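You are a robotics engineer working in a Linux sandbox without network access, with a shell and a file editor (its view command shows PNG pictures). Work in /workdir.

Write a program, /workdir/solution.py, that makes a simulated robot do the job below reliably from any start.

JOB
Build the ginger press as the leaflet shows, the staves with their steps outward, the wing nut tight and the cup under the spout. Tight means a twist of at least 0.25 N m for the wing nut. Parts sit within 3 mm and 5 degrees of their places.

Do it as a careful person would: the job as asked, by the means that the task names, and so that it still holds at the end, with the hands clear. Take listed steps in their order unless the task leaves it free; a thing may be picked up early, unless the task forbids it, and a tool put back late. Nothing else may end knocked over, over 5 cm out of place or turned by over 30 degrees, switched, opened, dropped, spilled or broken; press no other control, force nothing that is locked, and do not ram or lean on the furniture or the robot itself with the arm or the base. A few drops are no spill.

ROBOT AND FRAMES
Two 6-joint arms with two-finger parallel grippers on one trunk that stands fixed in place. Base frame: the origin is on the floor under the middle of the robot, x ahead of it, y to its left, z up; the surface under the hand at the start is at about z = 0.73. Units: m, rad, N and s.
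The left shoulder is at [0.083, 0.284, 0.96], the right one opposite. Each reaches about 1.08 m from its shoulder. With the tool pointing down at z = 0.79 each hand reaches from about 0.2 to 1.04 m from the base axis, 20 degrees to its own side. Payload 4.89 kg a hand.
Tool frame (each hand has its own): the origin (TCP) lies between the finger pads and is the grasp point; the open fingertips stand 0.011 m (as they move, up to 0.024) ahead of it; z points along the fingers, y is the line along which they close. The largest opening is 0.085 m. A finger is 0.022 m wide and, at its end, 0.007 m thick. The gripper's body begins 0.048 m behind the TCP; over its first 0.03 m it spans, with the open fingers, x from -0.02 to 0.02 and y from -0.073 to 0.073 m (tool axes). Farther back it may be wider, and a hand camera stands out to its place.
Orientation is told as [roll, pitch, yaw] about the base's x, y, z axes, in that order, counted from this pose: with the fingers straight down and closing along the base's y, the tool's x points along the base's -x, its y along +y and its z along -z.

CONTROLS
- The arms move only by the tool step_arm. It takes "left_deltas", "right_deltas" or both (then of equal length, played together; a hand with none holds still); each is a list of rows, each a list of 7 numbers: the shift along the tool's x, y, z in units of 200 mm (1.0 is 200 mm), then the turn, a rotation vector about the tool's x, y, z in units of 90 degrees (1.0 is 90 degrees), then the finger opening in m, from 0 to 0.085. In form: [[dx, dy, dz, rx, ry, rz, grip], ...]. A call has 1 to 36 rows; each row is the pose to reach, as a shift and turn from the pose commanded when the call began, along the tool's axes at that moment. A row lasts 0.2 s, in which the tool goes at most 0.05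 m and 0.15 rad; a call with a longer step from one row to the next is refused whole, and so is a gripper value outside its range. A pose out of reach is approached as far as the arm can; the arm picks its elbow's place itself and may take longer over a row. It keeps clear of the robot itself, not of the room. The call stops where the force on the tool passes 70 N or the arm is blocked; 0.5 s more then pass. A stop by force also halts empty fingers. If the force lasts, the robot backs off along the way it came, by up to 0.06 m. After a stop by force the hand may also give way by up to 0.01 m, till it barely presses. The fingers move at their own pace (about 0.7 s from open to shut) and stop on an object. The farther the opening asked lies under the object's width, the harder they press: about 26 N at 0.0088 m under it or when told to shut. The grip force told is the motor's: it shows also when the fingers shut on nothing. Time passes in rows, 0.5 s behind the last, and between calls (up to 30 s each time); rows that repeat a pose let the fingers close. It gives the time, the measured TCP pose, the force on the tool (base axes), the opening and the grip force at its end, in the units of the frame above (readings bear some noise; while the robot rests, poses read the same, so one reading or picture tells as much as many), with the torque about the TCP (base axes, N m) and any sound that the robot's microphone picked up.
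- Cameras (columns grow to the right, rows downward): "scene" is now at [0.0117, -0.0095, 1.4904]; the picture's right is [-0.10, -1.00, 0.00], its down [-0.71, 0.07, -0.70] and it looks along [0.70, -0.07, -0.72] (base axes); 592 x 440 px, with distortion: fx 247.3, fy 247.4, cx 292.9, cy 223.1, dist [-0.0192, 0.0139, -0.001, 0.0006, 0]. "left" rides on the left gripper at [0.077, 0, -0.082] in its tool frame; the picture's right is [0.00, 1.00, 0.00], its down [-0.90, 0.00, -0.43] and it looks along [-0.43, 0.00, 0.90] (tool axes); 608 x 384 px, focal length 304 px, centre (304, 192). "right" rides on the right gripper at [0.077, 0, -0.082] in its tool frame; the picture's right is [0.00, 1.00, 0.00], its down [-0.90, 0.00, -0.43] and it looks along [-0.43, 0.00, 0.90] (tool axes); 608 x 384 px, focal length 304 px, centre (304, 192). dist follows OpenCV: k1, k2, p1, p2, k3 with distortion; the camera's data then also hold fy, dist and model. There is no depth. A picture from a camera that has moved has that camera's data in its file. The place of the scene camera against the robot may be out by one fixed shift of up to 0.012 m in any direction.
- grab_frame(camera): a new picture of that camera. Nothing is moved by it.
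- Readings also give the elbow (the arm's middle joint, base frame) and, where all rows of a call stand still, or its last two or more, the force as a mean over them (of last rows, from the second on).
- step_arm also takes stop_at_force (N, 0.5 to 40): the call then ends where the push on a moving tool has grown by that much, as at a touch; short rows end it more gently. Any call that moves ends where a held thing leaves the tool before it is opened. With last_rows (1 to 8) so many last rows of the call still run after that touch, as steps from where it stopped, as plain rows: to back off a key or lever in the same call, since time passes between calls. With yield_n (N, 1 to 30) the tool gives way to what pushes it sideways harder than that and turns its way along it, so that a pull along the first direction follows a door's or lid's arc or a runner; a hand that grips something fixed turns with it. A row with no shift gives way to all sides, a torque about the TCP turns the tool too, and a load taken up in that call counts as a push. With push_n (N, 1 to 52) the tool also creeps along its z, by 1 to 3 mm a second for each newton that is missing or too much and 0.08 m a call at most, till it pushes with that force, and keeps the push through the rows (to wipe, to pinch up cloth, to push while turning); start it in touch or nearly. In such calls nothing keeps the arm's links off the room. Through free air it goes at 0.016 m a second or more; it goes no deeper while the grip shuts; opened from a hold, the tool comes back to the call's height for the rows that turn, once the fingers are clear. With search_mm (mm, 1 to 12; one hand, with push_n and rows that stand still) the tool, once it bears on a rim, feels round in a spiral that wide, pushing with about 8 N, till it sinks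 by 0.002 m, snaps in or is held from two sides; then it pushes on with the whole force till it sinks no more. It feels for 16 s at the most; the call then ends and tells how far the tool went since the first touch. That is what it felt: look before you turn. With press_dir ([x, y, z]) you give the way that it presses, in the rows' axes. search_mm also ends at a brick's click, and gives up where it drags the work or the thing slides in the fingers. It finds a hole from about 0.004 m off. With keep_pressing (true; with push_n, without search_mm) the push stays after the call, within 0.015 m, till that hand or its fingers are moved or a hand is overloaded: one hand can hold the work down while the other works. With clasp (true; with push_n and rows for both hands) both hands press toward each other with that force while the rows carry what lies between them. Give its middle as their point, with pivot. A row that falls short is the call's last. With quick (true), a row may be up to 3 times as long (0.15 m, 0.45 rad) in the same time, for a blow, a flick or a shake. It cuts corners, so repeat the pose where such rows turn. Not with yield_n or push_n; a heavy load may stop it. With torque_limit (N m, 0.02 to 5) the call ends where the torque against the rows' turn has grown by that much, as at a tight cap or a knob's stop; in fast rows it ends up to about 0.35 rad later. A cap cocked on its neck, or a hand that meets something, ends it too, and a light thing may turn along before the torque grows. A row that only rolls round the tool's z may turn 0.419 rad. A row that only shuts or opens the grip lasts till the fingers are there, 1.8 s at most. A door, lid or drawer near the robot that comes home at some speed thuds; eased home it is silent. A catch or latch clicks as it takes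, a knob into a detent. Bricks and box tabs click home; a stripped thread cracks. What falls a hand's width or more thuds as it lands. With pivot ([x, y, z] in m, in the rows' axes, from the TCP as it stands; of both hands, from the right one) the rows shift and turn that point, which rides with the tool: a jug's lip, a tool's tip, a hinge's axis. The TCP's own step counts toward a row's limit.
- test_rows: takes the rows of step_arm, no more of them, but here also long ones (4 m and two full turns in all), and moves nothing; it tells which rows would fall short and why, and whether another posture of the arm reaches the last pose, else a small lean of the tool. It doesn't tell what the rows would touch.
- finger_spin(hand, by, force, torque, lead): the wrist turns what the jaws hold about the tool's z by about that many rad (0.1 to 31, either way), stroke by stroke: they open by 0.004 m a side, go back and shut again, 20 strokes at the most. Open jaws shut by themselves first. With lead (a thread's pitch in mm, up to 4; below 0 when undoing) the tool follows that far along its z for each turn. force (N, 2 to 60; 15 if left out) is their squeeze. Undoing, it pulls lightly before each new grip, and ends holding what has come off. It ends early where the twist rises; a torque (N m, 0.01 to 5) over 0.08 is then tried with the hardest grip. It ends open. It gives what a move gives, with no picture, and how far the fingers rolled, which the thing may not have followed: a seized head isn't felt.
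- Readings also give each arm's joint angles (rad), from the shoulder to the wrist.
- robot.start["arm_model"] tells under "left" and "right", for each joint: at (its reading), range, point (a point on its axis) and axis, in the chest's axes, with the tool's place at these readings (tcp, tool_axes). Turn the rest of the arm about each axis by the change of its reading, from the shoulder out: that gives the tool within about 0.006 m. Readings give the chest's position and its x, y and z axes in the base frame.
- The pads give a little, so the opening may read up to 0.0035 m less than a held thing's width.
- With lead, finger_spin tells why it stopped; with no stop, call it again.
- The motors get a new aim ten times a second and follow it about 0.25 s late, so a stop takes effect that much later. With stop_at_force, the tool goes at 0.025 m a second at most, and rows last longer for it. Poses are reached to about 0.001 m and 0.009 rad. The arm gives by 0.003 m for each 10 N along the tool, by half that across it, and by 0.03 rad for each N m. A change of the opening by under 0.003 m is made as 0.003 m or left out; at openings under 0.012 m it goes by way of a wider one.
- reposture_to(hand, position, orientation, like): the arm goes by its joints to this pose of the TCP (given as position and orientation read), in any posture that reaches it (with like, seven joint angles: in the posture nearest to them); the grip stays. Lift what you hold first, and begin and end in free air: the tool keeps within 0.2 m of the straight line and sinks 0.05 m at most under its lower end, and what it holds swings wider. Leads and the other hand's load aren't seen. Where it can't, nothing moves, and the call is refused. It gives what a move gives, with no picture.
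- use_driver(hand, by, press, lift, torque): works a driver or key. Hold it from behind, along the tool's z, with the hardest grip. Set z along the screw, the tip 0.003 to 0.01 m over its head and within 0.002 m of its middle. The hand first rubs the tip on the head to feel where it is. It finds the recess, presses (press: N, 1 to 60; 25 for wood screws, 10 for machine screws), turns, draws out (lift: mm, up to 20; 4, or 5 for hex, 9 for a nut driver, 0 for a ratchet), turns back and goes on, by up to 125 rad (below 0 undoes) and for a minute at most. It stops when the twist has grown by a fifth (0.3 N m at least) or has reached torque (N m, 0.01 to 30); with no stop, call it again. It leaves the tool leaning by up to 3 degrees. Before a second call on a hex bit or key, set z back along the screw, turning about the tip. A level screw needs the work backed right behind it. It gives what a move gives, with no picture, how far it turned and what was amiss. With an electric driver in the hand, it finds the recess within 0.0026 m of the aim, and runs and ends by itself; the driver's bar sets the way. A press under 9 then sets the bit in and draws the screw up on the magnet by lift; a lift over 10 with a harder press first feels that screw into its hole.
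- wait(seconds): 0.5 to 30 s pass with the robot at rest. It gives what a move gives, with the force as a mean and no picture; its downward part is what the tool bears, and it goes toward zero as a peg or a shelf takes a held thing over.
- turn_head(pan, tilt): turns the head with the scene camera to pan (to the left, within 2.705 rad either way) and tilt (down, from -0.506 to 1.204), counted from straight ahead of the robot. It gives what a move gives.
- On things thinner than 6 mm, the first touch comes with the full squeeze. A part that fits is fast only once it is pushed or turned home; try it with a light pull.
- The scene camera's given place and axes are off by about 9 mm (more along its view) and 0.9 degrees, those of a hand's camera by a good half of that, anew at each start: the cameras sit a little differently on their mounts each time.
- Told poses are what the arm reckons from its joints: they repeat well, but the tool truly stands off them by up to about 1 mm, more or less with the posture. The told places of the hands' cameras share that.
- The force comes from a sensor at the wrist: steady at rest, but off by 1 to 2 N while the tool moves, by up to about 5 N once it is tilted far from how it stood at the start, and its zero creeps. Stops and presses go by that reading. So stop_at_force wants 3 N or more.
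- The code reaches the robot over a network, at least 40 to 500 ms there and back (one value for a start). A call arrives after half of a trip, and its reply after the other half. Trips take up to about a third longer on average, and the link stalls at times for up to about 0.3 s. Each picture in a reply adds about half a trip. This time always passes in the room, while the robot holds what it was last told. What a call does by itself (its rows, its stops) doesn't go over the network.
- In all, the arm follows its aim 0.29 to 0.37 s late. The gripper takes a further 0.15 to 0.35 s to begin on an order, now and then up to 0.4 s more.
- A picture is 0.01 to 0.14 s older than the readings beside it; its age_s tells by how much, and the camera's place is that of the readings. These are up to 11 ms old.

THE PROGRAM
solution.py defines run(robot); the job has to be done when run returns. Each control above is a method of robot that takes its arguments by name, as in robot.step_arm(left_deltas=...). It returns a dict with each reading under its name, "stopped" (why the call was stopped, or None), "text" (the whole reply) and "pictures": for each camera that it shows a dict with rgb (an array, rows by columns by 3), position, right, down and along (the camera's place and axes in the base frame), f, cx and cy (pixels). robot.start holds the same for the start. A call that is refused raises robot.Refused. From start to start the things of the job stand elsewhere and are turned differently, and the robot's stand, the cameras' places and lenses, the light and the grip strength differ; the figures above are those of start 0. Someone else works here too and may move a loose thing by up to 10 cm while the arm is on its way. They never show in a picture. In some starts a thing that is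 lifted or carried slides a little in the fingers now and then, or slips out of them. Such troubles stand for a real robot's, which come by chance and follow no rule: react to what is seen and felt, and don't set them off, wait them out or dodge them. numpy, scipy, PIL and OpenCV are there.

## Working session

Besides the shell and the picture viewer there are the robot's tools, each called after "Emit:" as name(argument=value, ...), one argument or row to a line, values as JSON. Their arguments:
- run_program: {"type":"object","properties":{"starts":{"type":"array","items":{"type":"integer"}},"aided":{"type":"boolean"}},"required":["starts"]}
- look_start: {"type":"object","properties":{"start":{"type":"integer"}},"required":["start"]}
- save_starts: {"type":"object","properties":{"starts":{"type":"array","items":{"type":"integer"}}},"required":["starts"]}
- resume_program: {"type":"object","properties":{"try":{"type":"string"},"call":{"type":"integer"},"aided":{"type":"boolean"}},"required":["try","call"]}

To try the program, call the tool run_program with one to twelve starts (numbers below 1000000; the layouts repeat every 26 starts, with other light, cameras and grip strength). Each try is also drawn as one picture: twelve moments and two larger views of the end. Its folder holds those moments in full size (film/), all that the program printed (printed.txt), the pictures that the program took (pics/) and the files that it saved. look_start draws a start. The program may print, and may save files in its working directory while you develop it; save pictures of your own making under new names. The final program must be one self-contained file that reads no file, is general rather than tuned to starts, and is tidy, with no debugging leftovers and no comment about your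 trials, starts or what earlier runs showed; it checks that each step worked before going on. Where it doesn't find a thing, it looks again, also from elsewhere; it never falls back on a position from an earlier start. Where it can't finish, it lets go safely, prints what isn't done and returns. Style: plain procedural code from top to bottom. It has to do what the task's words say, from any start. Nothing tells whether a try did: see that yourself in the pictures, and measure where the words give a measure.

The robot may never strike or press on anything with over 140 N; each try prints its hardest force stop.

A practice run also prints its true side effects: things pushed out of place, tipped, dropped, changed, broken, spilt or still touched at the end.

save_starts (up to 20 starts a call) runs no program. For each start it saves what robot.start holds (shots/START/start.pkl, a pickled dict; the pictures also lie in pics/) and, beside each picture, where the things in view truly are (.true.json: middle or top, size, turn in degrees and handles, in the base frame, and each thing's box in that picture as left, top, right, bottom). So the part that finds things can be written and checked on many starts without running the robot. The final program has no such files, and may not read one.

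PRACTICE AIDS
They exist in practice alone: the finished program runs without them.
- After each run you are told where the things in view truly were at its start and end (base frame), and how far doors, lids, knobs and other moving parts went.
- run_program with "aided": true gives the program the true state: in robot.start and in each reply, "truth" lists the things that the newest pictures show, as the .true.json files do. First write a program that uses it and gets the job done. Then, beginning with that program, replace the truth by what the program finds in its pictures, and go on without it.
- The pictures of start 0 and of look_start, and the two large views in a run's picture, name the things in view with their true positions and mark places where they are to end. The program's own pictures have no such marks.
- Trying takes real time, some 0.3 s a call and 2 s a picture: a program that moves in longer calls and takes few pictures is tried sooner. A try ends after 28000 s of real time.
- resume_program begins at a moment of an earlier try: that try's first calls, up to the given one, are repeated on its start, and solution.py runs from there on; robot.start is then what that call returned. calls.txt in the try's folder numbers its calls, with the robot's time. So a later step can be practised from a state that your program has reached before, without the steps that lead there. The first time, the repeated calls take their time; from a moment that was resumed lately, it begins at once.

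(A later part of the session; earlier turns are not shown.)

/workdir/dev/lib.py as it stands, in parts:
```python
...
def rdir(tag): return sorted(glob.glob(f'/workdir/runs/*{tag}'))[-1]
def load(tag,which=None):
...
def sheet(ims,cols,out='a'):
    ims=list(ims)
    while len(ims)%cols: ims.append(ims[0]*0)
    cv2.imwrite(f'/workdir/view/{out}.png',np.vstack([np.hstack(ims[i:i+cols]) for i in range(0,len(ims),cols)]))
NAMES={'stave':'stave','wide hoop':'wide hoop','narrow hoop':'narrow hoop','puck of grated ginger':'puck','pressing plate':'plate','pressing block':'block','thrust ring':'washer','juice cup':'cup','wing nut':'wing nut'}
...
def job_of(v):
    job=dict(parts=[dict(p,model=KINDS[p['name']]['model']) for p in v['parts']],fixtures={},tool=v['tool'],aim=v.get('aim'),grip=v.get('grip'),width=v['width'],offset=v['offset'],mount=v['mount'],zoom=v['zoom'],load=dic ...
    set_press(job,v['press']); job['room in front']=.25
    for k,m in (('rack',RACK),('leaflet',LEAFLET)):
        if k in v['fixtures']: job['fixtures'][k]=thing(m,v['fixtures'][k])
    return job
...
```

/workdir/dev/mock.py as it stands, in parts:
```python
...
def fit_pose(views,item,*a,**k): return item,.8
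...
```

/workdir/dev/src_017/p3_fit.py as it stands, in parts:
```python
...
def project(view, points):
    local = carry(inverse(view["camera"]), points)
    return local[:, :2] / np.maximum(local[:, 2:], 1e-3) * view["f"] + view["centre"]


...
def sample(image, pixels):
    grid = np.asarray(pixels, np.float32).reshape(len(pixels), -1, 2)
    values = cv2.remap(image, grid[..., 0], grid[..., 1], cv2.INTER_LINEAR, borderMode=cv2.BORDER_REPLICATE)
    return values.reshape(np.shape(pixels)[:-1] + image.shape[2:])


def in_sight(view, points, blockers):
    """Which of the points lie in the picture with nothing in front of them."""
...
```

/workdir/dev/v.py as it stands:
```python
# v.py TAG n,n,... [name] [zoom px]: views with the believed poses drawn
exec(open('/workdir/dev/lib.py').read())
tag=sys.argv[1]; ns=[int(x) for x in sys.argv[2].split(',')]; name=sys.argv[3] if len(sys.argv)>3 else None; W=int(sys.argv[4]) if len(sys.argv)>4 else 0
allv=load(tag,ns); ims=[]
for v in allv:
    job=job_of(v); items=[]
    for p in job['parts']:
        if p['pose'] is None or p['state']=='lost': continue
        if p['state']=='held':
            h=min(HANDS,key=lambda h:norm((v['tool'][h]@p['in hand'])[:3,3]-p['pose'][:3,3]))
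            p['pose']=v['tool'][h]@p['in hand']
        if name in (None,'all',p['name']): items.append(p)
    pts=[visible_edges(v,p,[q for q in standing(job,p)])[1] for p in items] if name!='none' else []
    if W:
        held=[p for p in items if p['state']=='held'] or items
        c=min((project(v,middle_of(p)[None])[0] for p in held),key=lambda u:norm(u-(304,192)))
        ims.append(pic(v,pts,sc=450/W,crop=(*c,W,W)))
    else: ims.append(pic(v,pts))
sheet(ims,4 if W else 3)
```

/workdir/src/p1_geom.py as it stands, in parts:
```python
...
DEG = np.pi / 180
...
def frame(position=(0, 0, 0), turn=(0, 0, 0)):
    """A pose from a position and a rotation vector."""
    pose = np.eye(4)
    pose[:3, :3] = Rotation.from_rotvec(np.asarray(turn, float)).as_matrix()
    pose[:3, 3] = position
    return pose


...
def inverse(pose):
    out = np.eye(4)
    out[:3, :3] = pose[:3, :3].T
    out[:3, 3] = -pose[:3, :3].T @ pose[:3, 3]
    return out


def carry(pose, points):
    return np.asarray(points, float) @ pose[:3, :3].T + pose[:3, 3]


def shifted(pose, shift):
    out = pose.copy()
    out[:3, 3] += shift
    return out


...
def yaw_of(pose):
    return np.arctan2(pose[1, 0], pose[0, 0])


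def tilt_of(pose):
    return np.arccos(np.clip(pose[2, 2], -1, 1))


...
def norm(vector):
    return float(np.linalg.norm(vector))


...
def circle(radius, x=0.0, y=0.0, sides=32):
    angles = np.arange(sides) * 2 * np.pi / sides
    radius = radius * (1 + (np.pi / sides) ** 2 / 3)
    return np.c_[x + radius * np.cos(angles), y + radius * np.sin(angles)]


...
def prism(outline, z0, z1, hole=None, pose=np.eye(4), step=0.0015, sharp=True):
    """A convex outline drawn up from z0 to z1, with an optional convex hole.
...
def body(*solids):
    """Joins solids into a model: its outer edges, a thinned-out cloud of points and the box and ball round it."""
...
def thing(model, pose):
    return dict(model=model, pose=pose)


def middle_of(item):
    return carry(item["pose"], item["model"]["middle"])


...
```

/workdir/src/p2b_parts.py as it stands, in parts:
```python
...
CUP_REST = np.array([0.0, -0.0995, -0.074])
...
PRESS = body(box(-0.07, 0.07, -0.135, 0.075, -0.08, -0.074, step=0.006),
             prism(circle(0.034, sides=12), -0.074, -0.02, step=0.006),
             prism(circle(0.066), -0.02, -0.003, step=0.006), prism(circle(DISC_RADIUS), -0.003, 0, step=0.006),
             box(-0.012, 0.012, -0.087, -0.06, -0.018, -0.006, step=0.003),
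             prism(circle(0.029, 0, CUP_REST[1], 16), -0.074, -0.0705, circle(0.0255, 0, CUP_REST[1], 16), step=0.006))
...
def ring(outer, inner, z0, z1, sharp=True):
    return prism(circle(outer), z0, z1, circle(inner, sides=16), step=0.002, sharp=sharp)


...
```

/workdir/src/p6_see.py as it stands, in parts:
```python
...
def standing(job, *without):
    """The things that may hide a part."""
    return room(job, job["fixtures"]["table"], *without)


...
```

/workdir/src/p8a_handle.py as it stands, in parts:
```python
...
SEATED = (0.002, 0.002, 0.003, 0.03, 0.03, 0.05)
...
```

View /workdir/view/a.png

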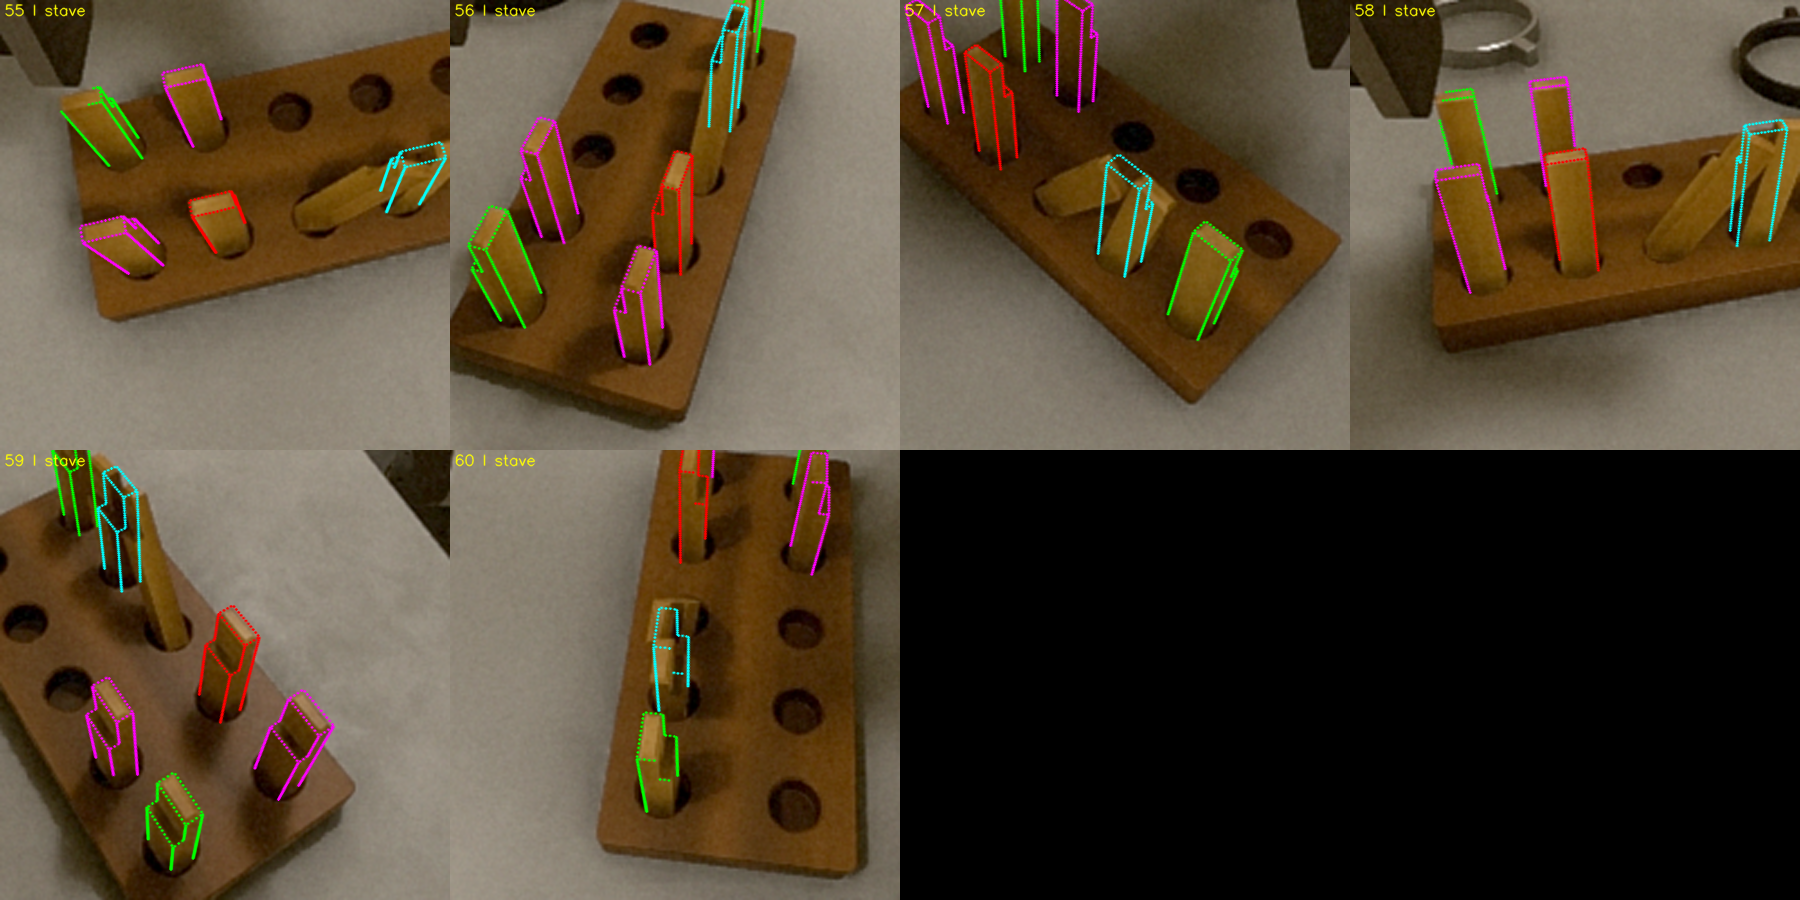

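```bash
cd /workdir; cat dev/audit.py; for s in 12 15 16 17; do echo == $s; sed -n '/^cup t=/,$p' runs/020_start$s/out.txt | grep -v "anchor" | cut -c1-170 | head -42; done
```

```text
# audit.py RUNNO: last truth vs places; sheet of last nut and cup pictures
exec(open('/workdir/dev/lib.py').read())
ims=[]
for d in sorted(glob.glob(f'/workdir/runs/{sys.argv[1]}_start*'),key=lambda d:int(d.split('start')[-1])):
    tag=d.split('/')[-1]; V=[]
    try:
        with open(d+'/views.pkl','rb') as f:
            while True: V.append(pickle.load(f))
    except (EOFError,FileNotFoundError): pass
    if not V: continue
    P=V[-1]['press']; T=next((v['truth'] for v in V[::-1] if v['truth'] and sum(t['name'] in NAMES for t in v['truth'])>=16),None); bad=[]
    Z={'stave':[.025],'wide hoop':[.007],'narrow hoop':[.052],'puck':[.01,.03],'plate':[.054],'block':[.076]}
    for t in T or ():
        n=NAMES.get(t['name'])
        if n not in Z: continue
        c=carry(inverse(P),t['centre']); r=np.hypot(*c[:2]); dz=min(abs(c[2]-z) for z in Z[n]); yaw=t['yaw']*DEG-yaw_of(P)
        dy=wrap(yaw-np.arctan2(c[1],c[0])) if n=='stave' else wrap(yaw,np.pi) if 'hoop' in n else wrap(yaw-np.pi/2,np.pi) if n=='block' else 0
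        dr=abs(r-.038) if n=='stave' else r; tilt=t['tilt'] if n in('stave','plate') else min(t['tilt'],180-t['tilt'])
        if dr>.0024 or dz>.002 or abs(dy)>3*DEG or tilt>2: bad.append(f"{n} dr{dr*1e3:.1f} dz{dz*1e3:.1f} yaw{dy/DEG:.0f} tilt{t['tilt']}")
    print(tag,'no truth' if not T else bad[:4] or 'ok')
    for name,at in (('screw',(0,0,.07)),('cup',(0,-.085,-.04))):
        c=[v for v in V if v['tag']==name] or V
        v=load(tag,[c[-1]['n']])[0]; u=np.clip(project(v,carry(P,[at]))[0],(110,110),(498,274)); ims.append(pic(v,sc=1.1,crop=(*u,220,220),text=tag[4:]+' '+str(v['tag'])))
sheet(ims,8)
== 12
cup t=1795 call 762 press r c=0.47 w=48.0 at [0, 0, 26] lean 15/15 up0 sp 388/135 roll -2/65 op 66.0 drop 1.5 rel 66.0
    v158 r call 764
  seen cup 0.44 [0.1, 0.6, -0.1] [-0.0, -0.0, -2.4]
  grip 48.0 47.5 17.6 [-1.0, 0.1, 0.2] [0.1, -0.1, -0.2]
    v159 l call 772
    v160 r call 773
  in hand 2 0.51 0.59 [0.6, -0.4, -1.5] [0.4, 4.3, -0.2] foot [-0.3, -3.2, 1.3] w 47.5
    v161 l call 775
    v162 r call 776
  in hand 2 0.53 0.58 [2.0, -0.6, 11.2] [171.6, -0.4, -50.4] foot [0.2, -1.2, 44.0] w 47.5
SETBACK the cup has slid too far in the hand
set down cup [0.716, -0.22, 0.773]
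    v163 r call 778
  in hand 1 0.77 0.77 [1.4, -0.3, 14.0] [-173.8, 0.6, 44.0] foot [1.3, 0.2, -46.6] w 47.5
SETBACK the cup has slid too far in the hand
set down cup [0.676, -0.12, 0.729]
    v164 r call 781
  in hand 1 0.68 0.68 [0.2, -0.2, 0.2] [0.2, 0.0, -0.1] foot [-0.1, -0.4, -0.3] w 47.5
   # 784 step_arm STOP stopped in row 13 (right hand): the force on the tool changed by as much as was asked; the 
  lowered -1.3
cup t=1866 call 787 press r c=0.46 w=48.0 at [0, 0, 26] lean 15/15 up0 sp 308/135 roll 0/65 op 66.0 drop 1.5 rel 66.0
    v165 r call 789
  seen cup 0.56 [-0.4, -0.4, -0.1] [0.0, -0.0, 2.1]
  grip 48.0 47.3 18.1 [-0.7, 0.1, -0.1] [0.1, -0.0, 0.2]
    v166 l call 798
    v167 r call 799
  in hand 2 0.59 0.63 [0.1, 0.2, 0.5] [-0.1, 0.2, -0.0] foot [-0.2, 0.0, -0.5] w 47.3
    v168 l call 802
    v169 r call 803
  in hand 2 0.65 0.65 [-0.2, 0.1, -0.0] [0.1, -0.1, -0.1] foot [0.1, 0.2, 0.1] w 47.3
    v170 l call 806
    v171 r call 807
  in hand 2 0.62 0.62 [-0.1, -0.0, 0.0] [-0.2, -0.3, -0.1] foot [0.0, 0.2, -0.0] w 47.3
  entry [0.0, 0.0, 0.0] off [0.3, -0.1, 1.5] False [-0.7, 0.3, 0.3]
    v172 l call 817
    v173 r call 818
  seated 2 [0.58, 0.6, 0.63] [-0.2, -1.2, 3.0] [1.3, -0.2, 0.5]
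DONE 1925.9
== 15
cup t=1817 call 689 press r c=0.48 w=48.0 at [0, 0, 26] lean 15/15 up0 sp 297/159 roll -4/73 op 66.0 drop 1.5 rel 66.0
    v137 r call 691
  seen cup 0.62 [0.8, 0.0, -0.1] [-0.0, -0.0, -2.1]
  grip 48.0 47.7 18.6 [1.2, -0.7, 1.6] [0.1, 0.3, 0.5]
    v138 l call 700
    v139 r call 701
  in hand 2 0.54 0.6 [4.2, 0.3, 11.7] [174.8, -0.2, -40.5] foot [-1.0, -2.9, 45.3] w 47.7
SETBACK the cup has slid too far in the hand
set down cup [0.817, 0.06, 0.774]
    v140 r call 706
  in hand 1 0.85 0.85 [0.9, 0.1, 14.0] [-174.9, 0.2, 40.7] foot [0.7, -0.1, -47.0] w 47.7
SETBACK the cup has slid too far in the hand
set down cup [0.817, 0.06, 0.73]
    v141 r call 708
  in hand 1 0.7 0.7 [0.2, 0.3, 0.0] [-0.1, -0.0, -0.1] foot [-0.3, 0.2, -0.1] w 47.7
   # 711 step_arm STOP stopped in row 11 (right hand): the force on the tool changed by as much as was asked; the 
  lowered -0.7
cup t=1901 call 714 press r c=0.49 w=48.0 at [0, 0, 26] lean 15/15 up0 sp 94/159 roll 6/73 op 66.0 drop 1.5 rel 66.0
    v142 r call 716
  seen cup 0.57 [-1.7, 0.3, -0.1] [0.0, -0.0, -9.6]
  grip 48.0 48.3 16.3 [1.3, -0.4, 0.5] [-0.0, 0.1, -0.1]
    v143 l call 726
    v144 r call 727
  in hand 2 0.51 0.59 [3.5, 0.2, 11.3] [174.3, -0.1, -41.0] foot [-0.3, -2.3, 46.0] w 48.3
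SETBACK the cup has slid too far in the hand
set down cup [0.817, 0.06, 0.774]
    v145 r call 732
  in hand 1 0.84 0.84 [-1.7, -0.3, 3.5] [0.6, 3.9, -0.2] foot [3.2, 1.6, -3.1] w 48.3
    v146 r call 734
  in hand 1 0.86 0.86 [4.1, -0.3, 14.5] [-173.4, 0.5, 47.7] foot [-0.1, 0.3, -43.5] w 48.3
SETBACK the cup has slid too far in the hand
set down cup [0.817, 0.06, 0.73]
    v147 r call 736
  in hand 1 0.69 0.69 [0.1, 0.1, 0.0] [0.0, -0.1, -0.1] foot [-0.0, 0.1, -0.0] w 48.3
   # 739 step_arm STOP stopped in row 12 (right hand): the force on the tool changed by as much as was asked; the 
  lowered -0.6
cup t=1991 call 742 press r c=0.49 w=48.0 at [0, 0, 26] lean 15/15 up0 sp 94/159 roll 6/73 op 66.0 drop 1.5 rel 66.0
    v148 r call 744
  seen cup 0.59 [-1.0, -0.4, -0.1] [0.0, -0.0, -7.3]
  grip 48.0 48.3 16.2 [1.6, 0.4, 1.0] [-0.1, -0.1, 0.1]
    v149 l call 754
    v150 r call 755
== 16
cup t=1503 call 759 press r c=0.47 w=48.0 at [0, 0, 26] lean 15/15 up0 sp 162/67 roll -6/62 op 66.0 drop 1.5 rel 66.0
    v143 r call 761
  seen cup 0.58 [1.5, -1.7, -0.2] [-0.0, -0.1, 16.3]
SETBACK the cup has shifted
cup t=1508 call 761 press r c=0.47 w=48.0 at [0, 0, 26] lean 15/15 up0 sp 161/67 roll -5/62 op 66.0 drop 1.5 rel 66.0
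    v144 r call 763
  seen cup 0.59 [0.2, -0.9, -0.0] [-0.0, -0.1, 12.1]
SETBACK the cup has shifted
cup t=1510 call 763 press r c=0.47 w=48.0 at [0, 0, 26] lean 15/15 up0 sp 164/67 roll 7/62 op 66.0 drop 1.5 rel 66.0
    v145 r call 765
  seen cup 0.62 [-0.0, 0.4, -0.0] [0.0, -0.0, -2.9]
  grip 48.0 48.3 17.8 [-0.1, 1.1, 0.9] [0.2, 0.4, 0.5]
    v146 l call 773
    v147 r call 774
  in hand 2 0.6 0.6 [0.7, -0.1, 0.0] [0.4, 0.7, -0.0] foot [-0.0, -1.0, -0.2] w 48.3
    v148 l call 777
    v149 r call 778
  in hand 2 0.62 0.62 [-1.1, 0.3, 0.3] [-0.0, -0.6, -0.0] foot [0.1, 1.5, -0.0] w 48.3
    v150 l call 781
    v151 r call 782
  in hand 2 0.62 0.62 [-0.3, 0.0, 0.3] [0.0, -0.1, -0.0] foot [0.1, 0.4, -0.2] w 48.3
  entry [0.0, 0.0, 0.0] off [0.8, 0.7, 2.1] False [-0.6, -0.6, 1.7]
    v152 l call 791
    v153 r call 792
  seated 2 [0.61, 0.64, 0.66] [-0.0, -1.0, 3.8] [0.8, -0.7, 1.1]
    v154 r call 795
  seated 2 [0.59, 0.59, 0.62] [0.1, -1.2, 4.1] [1.0, -0.6, 1.2]
    v155 r call 797
  seated 2 [0.59, 0.64, 0.67] [-0.2, -1.5, 5.4] [1.1, -1.0, -0.4]
    v156 r call 800
  seated 2 [0.57, 0.56, 0.59] [-0.1, -1.1, 3.1] [1.8, -0.2, -0.4]
SETBACK the cup doesn't sit in its place
    v157 r call 802
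    v158 r call 804
    v159 r call 806
    identify cup 2 [0.72, 0.68, 0.57, 0.47, 0.46, 0.41]
  search_round cup loose 0.72 ([0.8809, -0.0556, 0.7604], [0.02, 0.01, 1.0], 78)
    v160 r call 809
    v161 r call 811
    v162 r call 813
    identify cup 2 [0.71, 0.64, 0.54, 0.52, 0.38, 0.37]
  search_round cup loose 0.71 ([0.8808, -0.0557, 0.7602], [0.03, -0.01, 1.0], 77)
== 17
cup t=1688 call 733 press r c=0.48 w=48.0 at [0, 0, 26] lean 15/15 up0 sp 342/132 roll 6/65 op 66.0 drop 1.5 rel 66.0
    v147 r call 735
  seen cup 0.6 [1.0, -1.3, -0.2] [-0.0, -0.0, 15.9]
SETBACK the cup has shifted
cup t=1696 call 735 press r c=0.48 w=48.0 at [0, 0, 26] lean 15/15 up0 sp 342/132 roll 7/65 op 66.0 drop 1.5 rel 66.0
    v148 r call 737
  seen cup 0.59 [0.2, 0.2, -0.1] [0.0, -0.0, -2.3]
  grip 48.0 48.1 18.0 [0.3, 0.0, 0.8] [-0.5, 0.1, 0.2]
    v149 l call 745
    v150 r call 746
  in hand 2 0.58 0.64 [-1.3, 0.3, 1.2] [0.3, -2.1, -0.2] foot [0.6, 2.6, -0.7] w 48.1
    v151 l call 748
    v152 r call 749
  in hand 2 0.61 0.61 [1.2, -0.0, -1.5] [-0.0, 0.6, -0.1] foot [-0.5, -1.8, 1.2] w 48.1
    v153 l call 752
    v154 r call 753
  in hand 2 0.6 0.6 [-1.0, -0.1, 1.0] [0.3, -0.5, -0.2] foot [0.6, 1.4, -0.7] w 48.1
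    v155 l call 756
    v156 r call 757
  in hand 2 0.66 0.66 [0.0, -0.2, -1.0] [-0.1, -1.2, 0.0] foot [0.2, 0.3, 1.0] w 48.1
   # 761 step_arm STOP stopped in row 4 (right hand): the force on the tool changed by as much as was asked; the  
  entry [0.0, 0.0, 0.0] off [-0.5, 0.1, 3.9] True [0.4, 0.5, 1.4]
   # 764 step_arm STOP stopped in row 4 (right hand): the force on the tool changed by as much as was asked; the  
  entry [1.2, 0.0, 0.0] off [1.2, -0.2, 4.0] True [0.5, 0.3, 1.4]
   # 767 step_arm STOP stopped in row 4 (right hand): the force on the tool changed by as much as was asked; the  
  entry [0.0, 1.2, 0.0] off [-0.3, 0.9, 4.0] True [0.7, 0.4, 1.3]
   # 770 step_arm STOP stopped in row 4 (right hand): the force on the tool changed by as much as was asked; the  
  entry [-1.2, 0.0, 0.0] off [-1.2, 0.4, 3.6] True [0.2, 0.6, 1.7]
  entry [-0.0, -1.2, 0.0] off [-0.6, -1.5, 3.7] False [-0.8, 0.0, 4.7]
  down 3.6 False [-2.1, -0.5, 8.4]
    v157 l call 780
    v158 r call 781
  seated 2 [0.66, 0.6, 0.61] [-1.0, -2.8, 2.4] [1.6, -0.6, -0.2]
DONE 1773.2
```

```bash
cd /workdir; cat > dev/t28.py <<'E'
exec(open('/workdir/dev/lib.py').read())
for s in (4,9,12,13,15,16,17,18,19):
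    V=[]
    with open(rdir(f'020_start{s}')+'/views.pkl','rb') as f:
        try:
            while True: V.append(pickle.load(f))
        except EOFError: pass
    P=V[-1]['press']
    T=V[-1]['truth']
    c=[t for t in T if t['name']=='juice cup']
    b=[t for t in T if t['name'] not in NAMES]
    if s==4: print(c,b)
    st=[t['centre'] for t in T if t['name']=='stave']
    print(s,[(carry(inverse(P),t['centre'])*1000).round(1).tolist() for t in c],[t['tilt'] for t in c],P[:3,3].round(4),round(yaw_of(P)/DEG,1),[(t['name'],t['centre'],t['yaw']) for t in b if 'press' in t['name']], len(st), np.mean(st,0).round(4))
E
python3 dev/t28.py; python3 dev/v.py 020_start17 147,149,150,153,155,156,157,158 cup 170
```

```text
[] []
4 [] [] [ 0.8294 -0.0558  0.8104] -0.0 [] 10 [ 0.8299 -0.055   0.835 ]
9 [] [] [ 0.8306 -0.0044  0.8102] -0.1 [] 10 [ 0.83   -0.0049  0.835 ]
12 [] [] [ 0.8284 -0.0052  0.8095] -0.1 [] 10 [ 0.8298 -0.005   0.835 ]
13 [] [] [ 0.88   -0.0549  0.8103] -0.0 [] 10 [ 0.8798 -0.0551  0.835 ]
15 [] [] [ 0.8295 -0.1044  0.8101] 0.0 [] 10 [ 0.8298 -0.1052  0.835 ]
16 [] [] [0.8806 0.045  0.8099] 0.1 [] 10 [0.8799 0.0448 0.835 ]
17 [] [] [ 0.8307 -0.0048  0.8099] 0.0 [] 10 [ 0.8301 -0.0049  0.835 ]
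18 [] [] [0.8304 0.0949 0.81  ] 0.1 [] 10 [0.8299 0.095  0.835 ]
19 [] [] [ 0.8292 -0.0043  0.8101] 0.0 [] 10 [ 0.8301 -0.0049  0.835 ]
```

View /workdir/view/a.png

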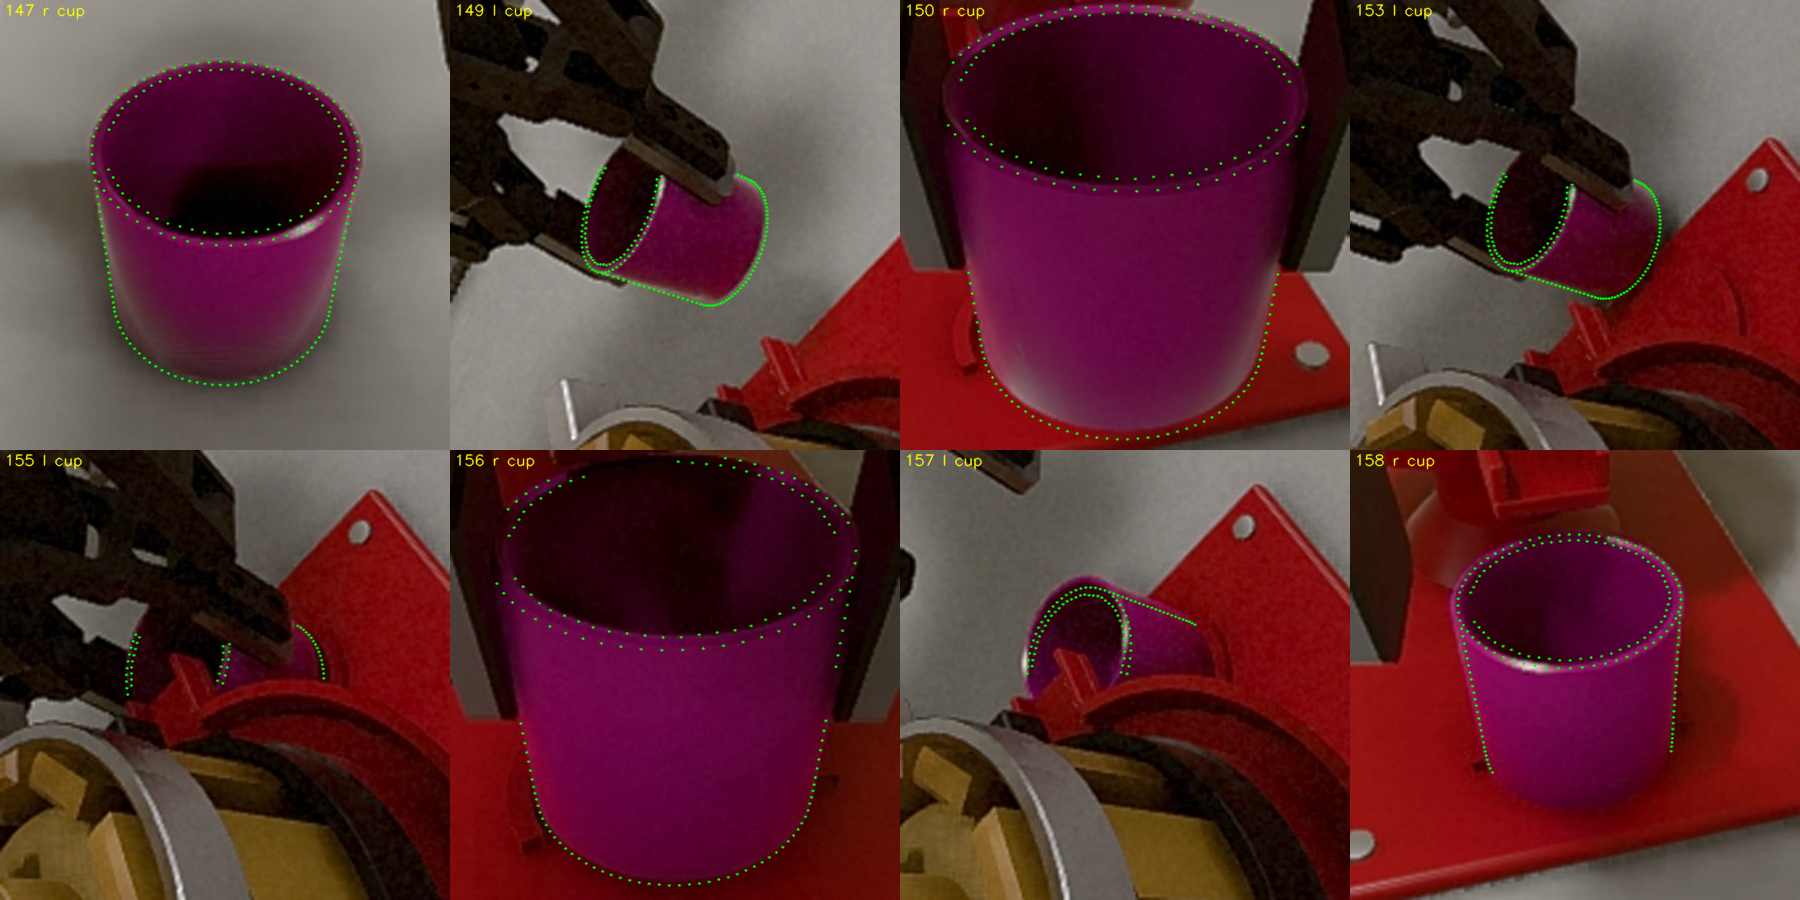

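```bash
cd /workdir; python3 - <<'E'
import json
d=json.load(open('shots/17/pics/000_scene.true.json'))
print([k for k in d]); 
for t in d['things']:
    if t['name']!='stave': print(t)
E
ls runs/020_start17 runs/020_start17/film; grep -n "cup" runs/020_start17/printed.txt | head
```

```text
['time_s', 'things']
{'name': 'wide hoop', 'centre': [0.908, 0.152, 0.737], 'size': [0.099, 0.135, 0.015], 'yaw': -175.0, 'tilt': 0, 'foot_top_z': [0.73, 0.745], 'box': [240, 205, 267, 220]}
{'name': 'narrow hoop', 'centre': [0.897, 0.37, 0.737], 'size': [0.09, 0.126, 0.015], 'yaw': -10.0, 'tilt': 0, 'foot_top_z': [0.73, 0.745], 'box': [197, 208, 222, 223]}
{'name': 'puck of grated ginger', 'centre': [0.894, -0.274, 0.74], 'size': [0.057, 0.057, 0.02], 'yaw': -78.0, 'tilt': 0, 'foot_top_z': [0.73, 0.75], 'box': [332, 206, 343, 216]}
{'name': 'puck of grated ginger', 'centre': [0.902, -0.372, 0.74], 'size': [0.057, 0.057, 0.02], 'yaw': -127.0, 'tilt': 0, 'foot_top_z': [0.73, 0.75], 'box': [350, 204, 361, 213]}
{'name': 'pressing plate', 'centre': [0.957, -0.123, 0.744], 'size': [0.06, 0.06, 0.028], 'yaw': -37.0, 'tilt': 0, 'foot_top_z': [0.73, 0.758], 'box': [301, 199, 312, 209]}
{'name': 'pressing block', 'centre': [0.683, -0.157, 0.738], 'size': [0.05, 0.028, 0.016], 'yaw': 16.0, 'tilt': 0, 'foot_top_z': [0.73, 0.746], 'box': [316, 237, 325, 248]}
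runs/020_start17:
calls.txt
film
film.png
out.txt
pics
printed.txt
solution.py
states.pkl
views.pkl

runs/020_start17/film:
00_0s.png
01_52s.png
02_100s.png
03_181s.png
04_268s.png
05_406s.png
06_637s.png
07_874s.png
08_1143s.png
09_1340s.png
10_1567s.png
11_1786s.png
3:Trying again: the cup has shifted
```

```bash
cd /workdir; cat > dev/t29.py <<'E'
# rectified top views of the cup rest from calibration pictures
exec(open('/workdir/dev/lib.py').read())
ims=[]
for s in (4,9,13,15,17,19):
    V=load(f'020_start{s}',['cal','survey','puck','screw'])
    last=V[-1]; P=last['press']
    best=[]
    for v in V:
        h=v['hand']; v['camera']=shifted(v['told'],last['offset'][h]-v['offset'][h])@last['mount'][h]; v['f']=v['told_f']*last['zoom'][h]
        pts=carry(P,np.c_[circle(.028,0,-.0995),np.full(32,-.0705)])
        vis=in_sight(v,pts,[thing(body(*PRESS['solids'][1:5]),P)]).mean(); eye=v['camera'][:3,3]; d=norm(eye-pts.mean(0))
        best.append((vis/d,v['n'],v))
    best.sort(key=lambda e:-e[0])
    for _,n,v in best[:2]:
        g=np.mgrid[-.04:.04:.0002,-.14:-.06:.0002]; G=np.stack([g[0],g[1],np.full(g[0].shape,-.0705)],-1)
        px=project(v,carry(P,G.reshape(-1,3))).reshape(400,400,2)
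        im=sample(v['rgb'],px)[...,0]; m=np.median(im); im=np.clip((im-m)/m*300+128,0,255).astype(np.uint8); im=cv2.cvtColor(im,cv2.COLOR_GRAY2BGR)
        for r in (.0255,.029):
            for a in np.arange(0,360,15)*DEG: cv2.circle(im,(int(round((-.0995+r*np.sin(a)+.14)/.0002)),int(round((r*np.cos(a)+.04)/.0002))),1,(0,255,0),-1)
        e=carry(inverse(P),v['camera'][:3,3])
        cv2.putText(im,f'{s} {n} {e.round(2)}',(4,15),0,.5,(0,255,255),1); ims.append(im)
sheet(ims,4)
E
python3 dev/t29.py
```

```text
Traceback (most recent call last):
  File "/workdir/dev/t29.py", line 16, in <module>
    px=project(v,carry(P,G.reshape(-1,3))).reshape(400,400,2)
ValueError: cannot reshape array of size 320800 into shape (400,400,2)
```

View /workdir/view/a.png

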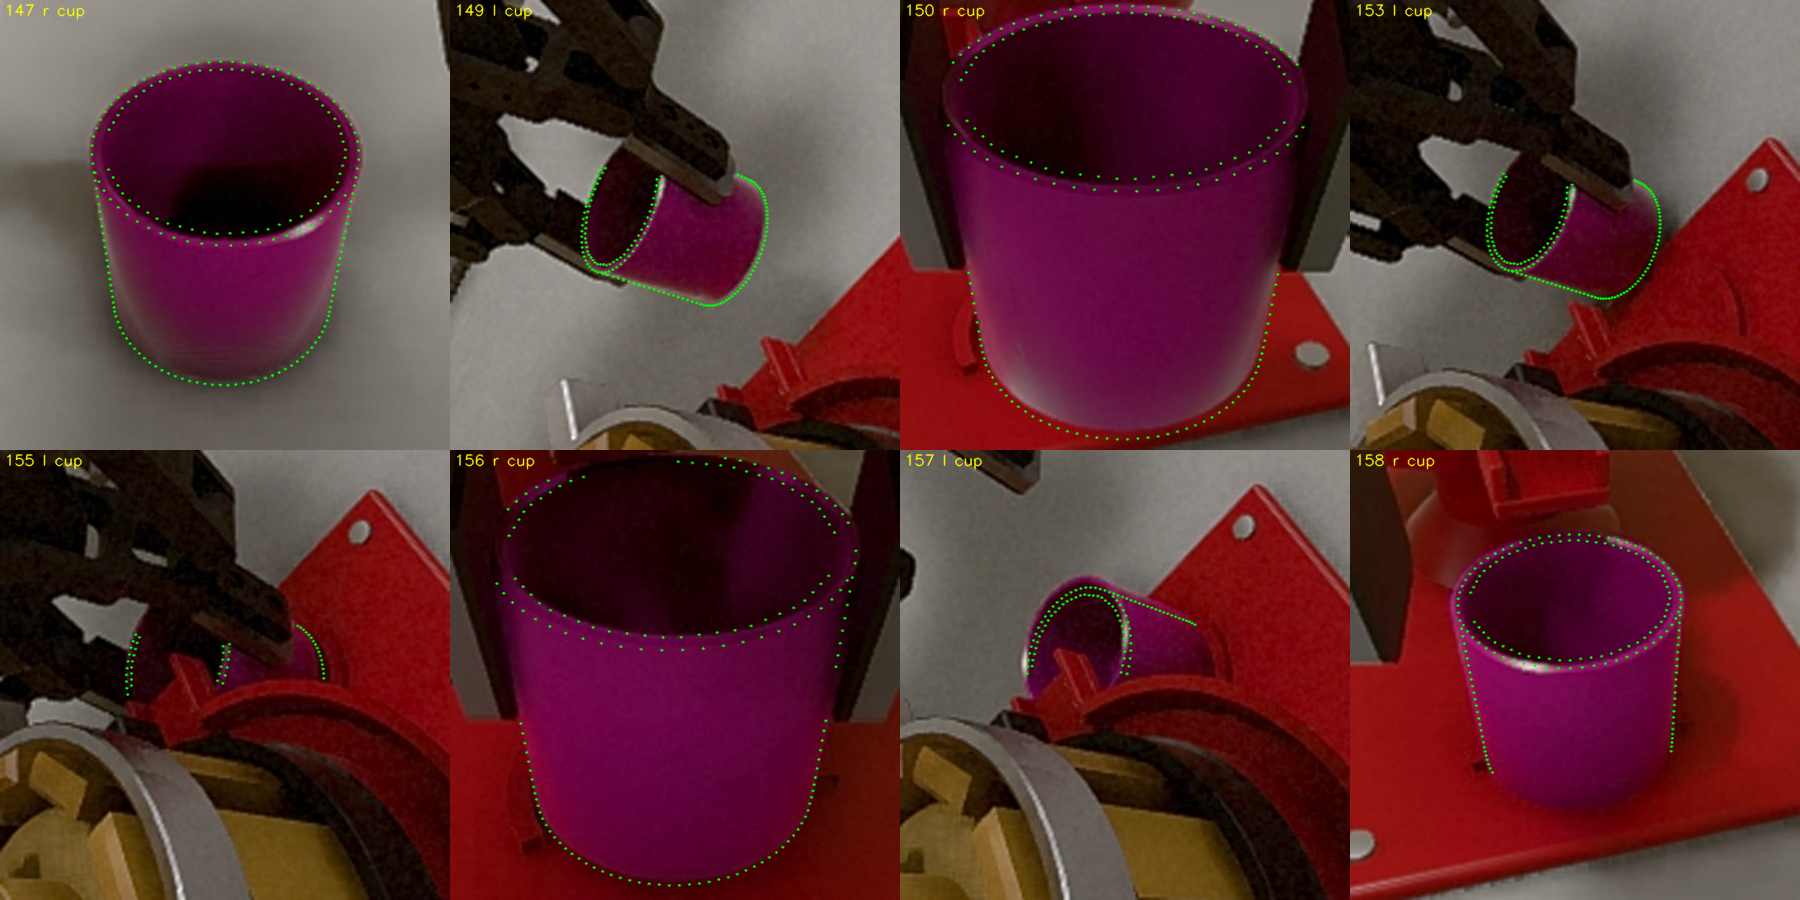

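```bash
cd /workdir; sed -i 's/g=np.mgrid\[-.04:.04:.0002,-.14:-.06:.0002\]/g=np.mgrid[-.04:.0398:400j,-.14:-.0602:400j]/' dev/t29.py; python3 dev/t29.py; grep -h "juice cup" -r shots/*/pics/*.true.json | head -0; python3 - <<'E'
import json,glob
for f in sorted(glob.glob('/workdir/shots/*/pics/000_*.true.json'))[:30]:
    for t in json.load(open(f))['things']:
        if 'cup' in t['name']: print(f[-32:],t); break
E
```

```text
(no output)
```

View /workdir/view/a.png

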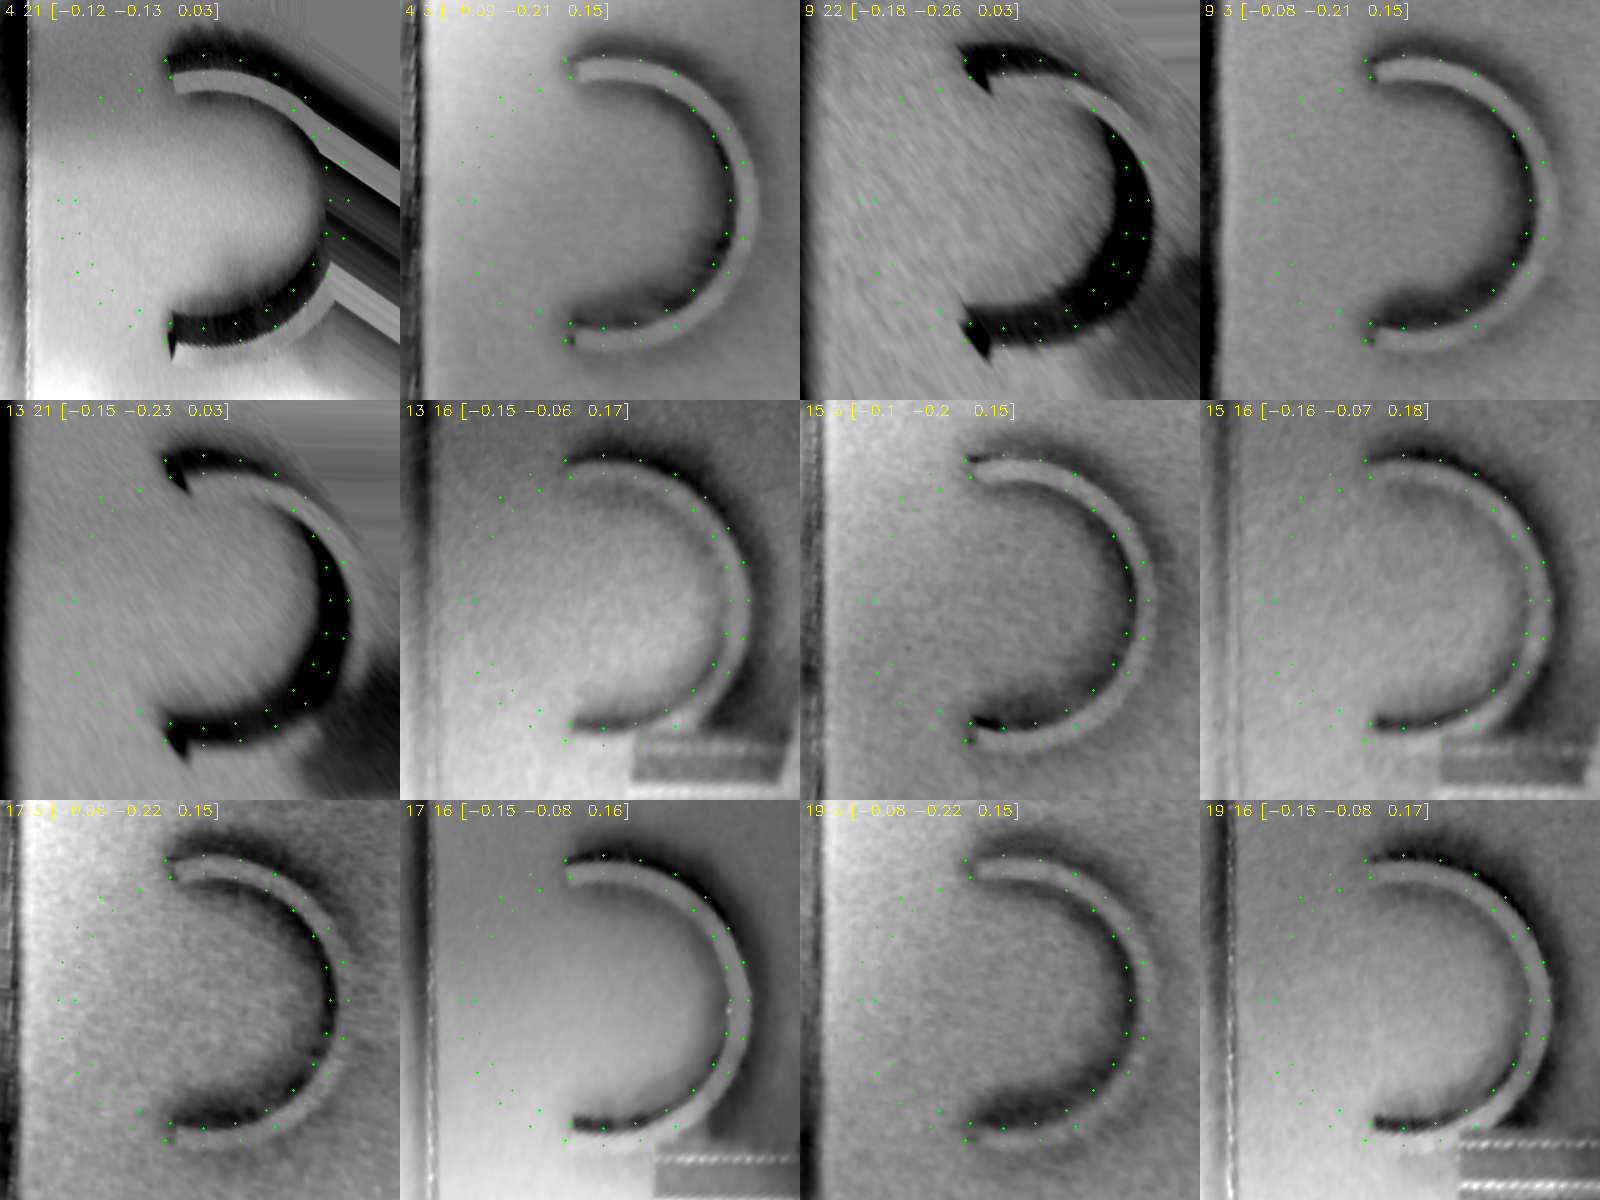

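```bash
cd /workdir; python3 - <<'E'
import json,glob,pickle
names=set()
for f in sorted(glob.glob('/workdir/shots/*/pics/000_*.true.json')):
    for t in json.load(open(f))['things']:
        if t['name'] not in names: names.add(t['name']); print(f[-32:],t)
E
cat > dev/t30.py <<'E'
exec(open('/workdir/dev/lib.py').read())
V=load('020_start16',list(range(152,163)))
job=job_of(V[-1]); it=[p for p in job['parts'] if p['name']=='cup'][0]; P=job['press']
B=[q for q in standing(job,it)]
for h in (.042,.044,.045,.046,.047,.048):
  for ri in (.0215,.022,.0225):
    m=body(ring(.024,ri,.003,h),prism(circle(.024),0,.003))
    o,sh=fit_pose(V,dict(it,model=m,pose=P@frame(CUP_REST+(0,0,.002))),[b for b in B if b['model'] is not PRESS]+[thing(body(*PRESS['solids'][1:5]),P)],SEATED)
    print(h,ri,round(sh,3),((inverse(P)@o['pose'])[:3,3]*1000).round(1),round(tilt_of(o['pose'])/DEG,1))
E
python3 dev/t30.py;  python3 dev/v.py 020_start16 152,153,154,155,156,157,158,159,160,161,162 none
```

```text
/shots/0/pics/000_left.true.json {'name': 'stave', 'centre': [0.644, 0.311, 0.774], 'size': [0.011, 0.016, 0.078], 'yaw': -6.0, 'tilt': 0, 'foot_top_z': [0.735, 0.813], 'box': [250, 115, 267, 131]}
/shots/0/pics/000_left.true.json {'name': 'wide hoop', 'centre': [0.825, 0.285, 0.737], 'size': [0.099, 0.135, 0.015], 'yaw': 8.0, 'tilt': 0, 'foot_top_z': [0.73, 0.745], 'box': [219, 188, 289, 237]}
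/shots/0/pics/000_left.true.json {'name': 'narrow hoop', 'centre': [0.978, 0.487, 0.737], 'size': [0.09, 0.126, 0.015], 'yaw': 113.0, 'tilt': 0, 'foot_top_z': [0.73, 0.745], 'box': [331, 250, 374, 297]}
/shots/0/pics/000_left.true.json {'name': 'puck of grated ginger', 'centre': [0.636, -0.03, 0.74], 'size': [0.057, 0.057, 0.02], 'yaw': 22.0, 'tilt': 0, 'foot_top_z': [0.73, 0.75], 'box': [34, 96, 77, 132]}
/shots/0/pics/000_left.true.json {'name': 'pressing plate', 'centre': [0.874, -0.195, 0.744], 'size': [0.06, 0.06, 0.028], 'yaw': 38.0, 'tilt': 0, 'foot_top_z': [0.73, 0.758], 'box': [0, 220, 35, 248]}
/shots/0/pics/000_left.true.json {'name': 'pressing block', 'centre': [0.986, -0.136, 0.738], 'size': [0.05, 0.028, 0.016], 'yaw': 57.0, 'tilt': 0, 'foot_top_z': [0.73, 0.746], 'box': [48, 267, 80, 290]}
0.042 0.0215 0.529 [ 1.000e-01 -1.002e+02 -6.950e+01] 1.7
0.042 0.022 0.568 [   0.2 -100.2  -69.5] 1.7
0.042 0.0225 0.613 [   0.3 -100.4  -69.6] 1.5
0.044 0.0215 0.482 [  0.3 -99.9 -71.3] 2.1
0.044 0.022 0.562 [   0.4 -100.   -71.4] 2.0
0.044 0.0225 0.566 [   0.5 -100.1  -71.4] 1.8
0.045 0.0215 0.468 [  0.4 -99.9 -72.2] 2.1
0.045 0.022 0.54 [   0.6 -100.   -72.4] 2.1
0.045 0.0225 0.544 [   0.6 -100.2  -72.3] 1.9
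0.046 0.0215 0.43 [   0.6 -100.   -73.1] 2.1
0.046 0.022 0.521 [   0.7 -100.1  -73.4] 2.1
0.046 0.0225 0.525 [   0.8 -100.2  -73.1] 2.0
0.047 0.0215 0.404 [   0.6 -100.4  -73.5] 1.4
0.047 0.022 0.488 [   0.7 -100.1  -74.3] 2.0
0.047 0.0225 0.506 [   0.7 -100.3  -74.1] 1.9
0.048 0.0215 0.398 [   0.6 -100.4  -74.4] 1.3
0.048 0.022 0.483 [   0.7 -100.1  -75.3] 2.0
0.048 0.0225 0.495 [   0.8 -100.3  -75.1] 1.9
```

```bash
cd /workdir; cat > dev/t30.py <<'E'
exec(open('/workdir/dev/lib.py').read())
sets=[]
for s in (4,9,13,16,17,18,19):
    V=load(f'020_start{s}',['cup']); v=V[0]; job=job_of(v); it=[p for p in job['parts'] if p['name']=='cup'][0]
    W=[w for w in load(f'020_start{s}',['survey','cal']) if w['n']<20 and in_sight(w,middle_of(it)[None],standing(job,it))[0]]
    for w in W:
        h=w['hand']; w['camera']=shifted(w['told'],v['offset'][h]-w['offset'][h])@v['mount'][h]; w['f']=w['told_f']*v['zoom'][h]
    held=[w for w in V if any(p['state']=='held' for p in w['parts'])][:2]
    j2=job_of(held[0]); i2=[p for p in j2['parts'] if p['name']=='cup'][0]
    sets.append(([v]+W,it,standing(job,it),held,i2,standing(j2)))
for h,ro,ri,rb in [(h,.024,.0224,.024) for h in (.042,.043,.044,.045,.046)]+[(.044,.024,ri,.024) for ri in (.0215,.022,.0228)]+[(.044,ro,ro-.0016,ro) for ro in (.0235,.0245)]+[(.044,.024,.0224,rb) for rb in (.022,.023)]:
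    m=body(ring(ro,ri,.0015,h),prism(circle(rb),0,.0015)); a=[];b=[]
    for V,it,B,H,i2,B2 in sets:
        o,sh=fit_pose(V,dict(it,model=m),B,(.005,.005,.0003,.003,.003,.1)); a.append(sh)
        o,sh=fit_pose(H,dict(i2,model=m),B2,(.003,.003,.003,.05,.05,.05)); b.append(sh)
    print(h,ro,ri,rb,np.mean(a).round(3),np.mean(b).round(3))
E
python3 dev/t30.py
```

```text
0.042 0.024 0.0224 0.024 0.527 0.598
0.043 0.024 0.0224 0.024 0.507 0.544
0.044 0.024 0.0224 0.024 0.472 0.451
0.045 0.024 0.0224 0.024 0.447 0.422
0.046 0.024 0.0224 0.024 0.427 0.413
0.044 0.024 0.0215 0.024 0.429 0.463
0.044 0.024 0.022 0.024 0.458 0.452
0.044 0.024 0.0228 0.024 0.492 0.492
0.044 0.0235 0.0219 0.0235 0.511 0.536
0.044 0.0245 0.0229 0.0245 0.414 0.431
0.044 0.024 0.0224 0.022 0.461 0.604
0.044 0.024 0.0224 0.023 0.53 0.614
```

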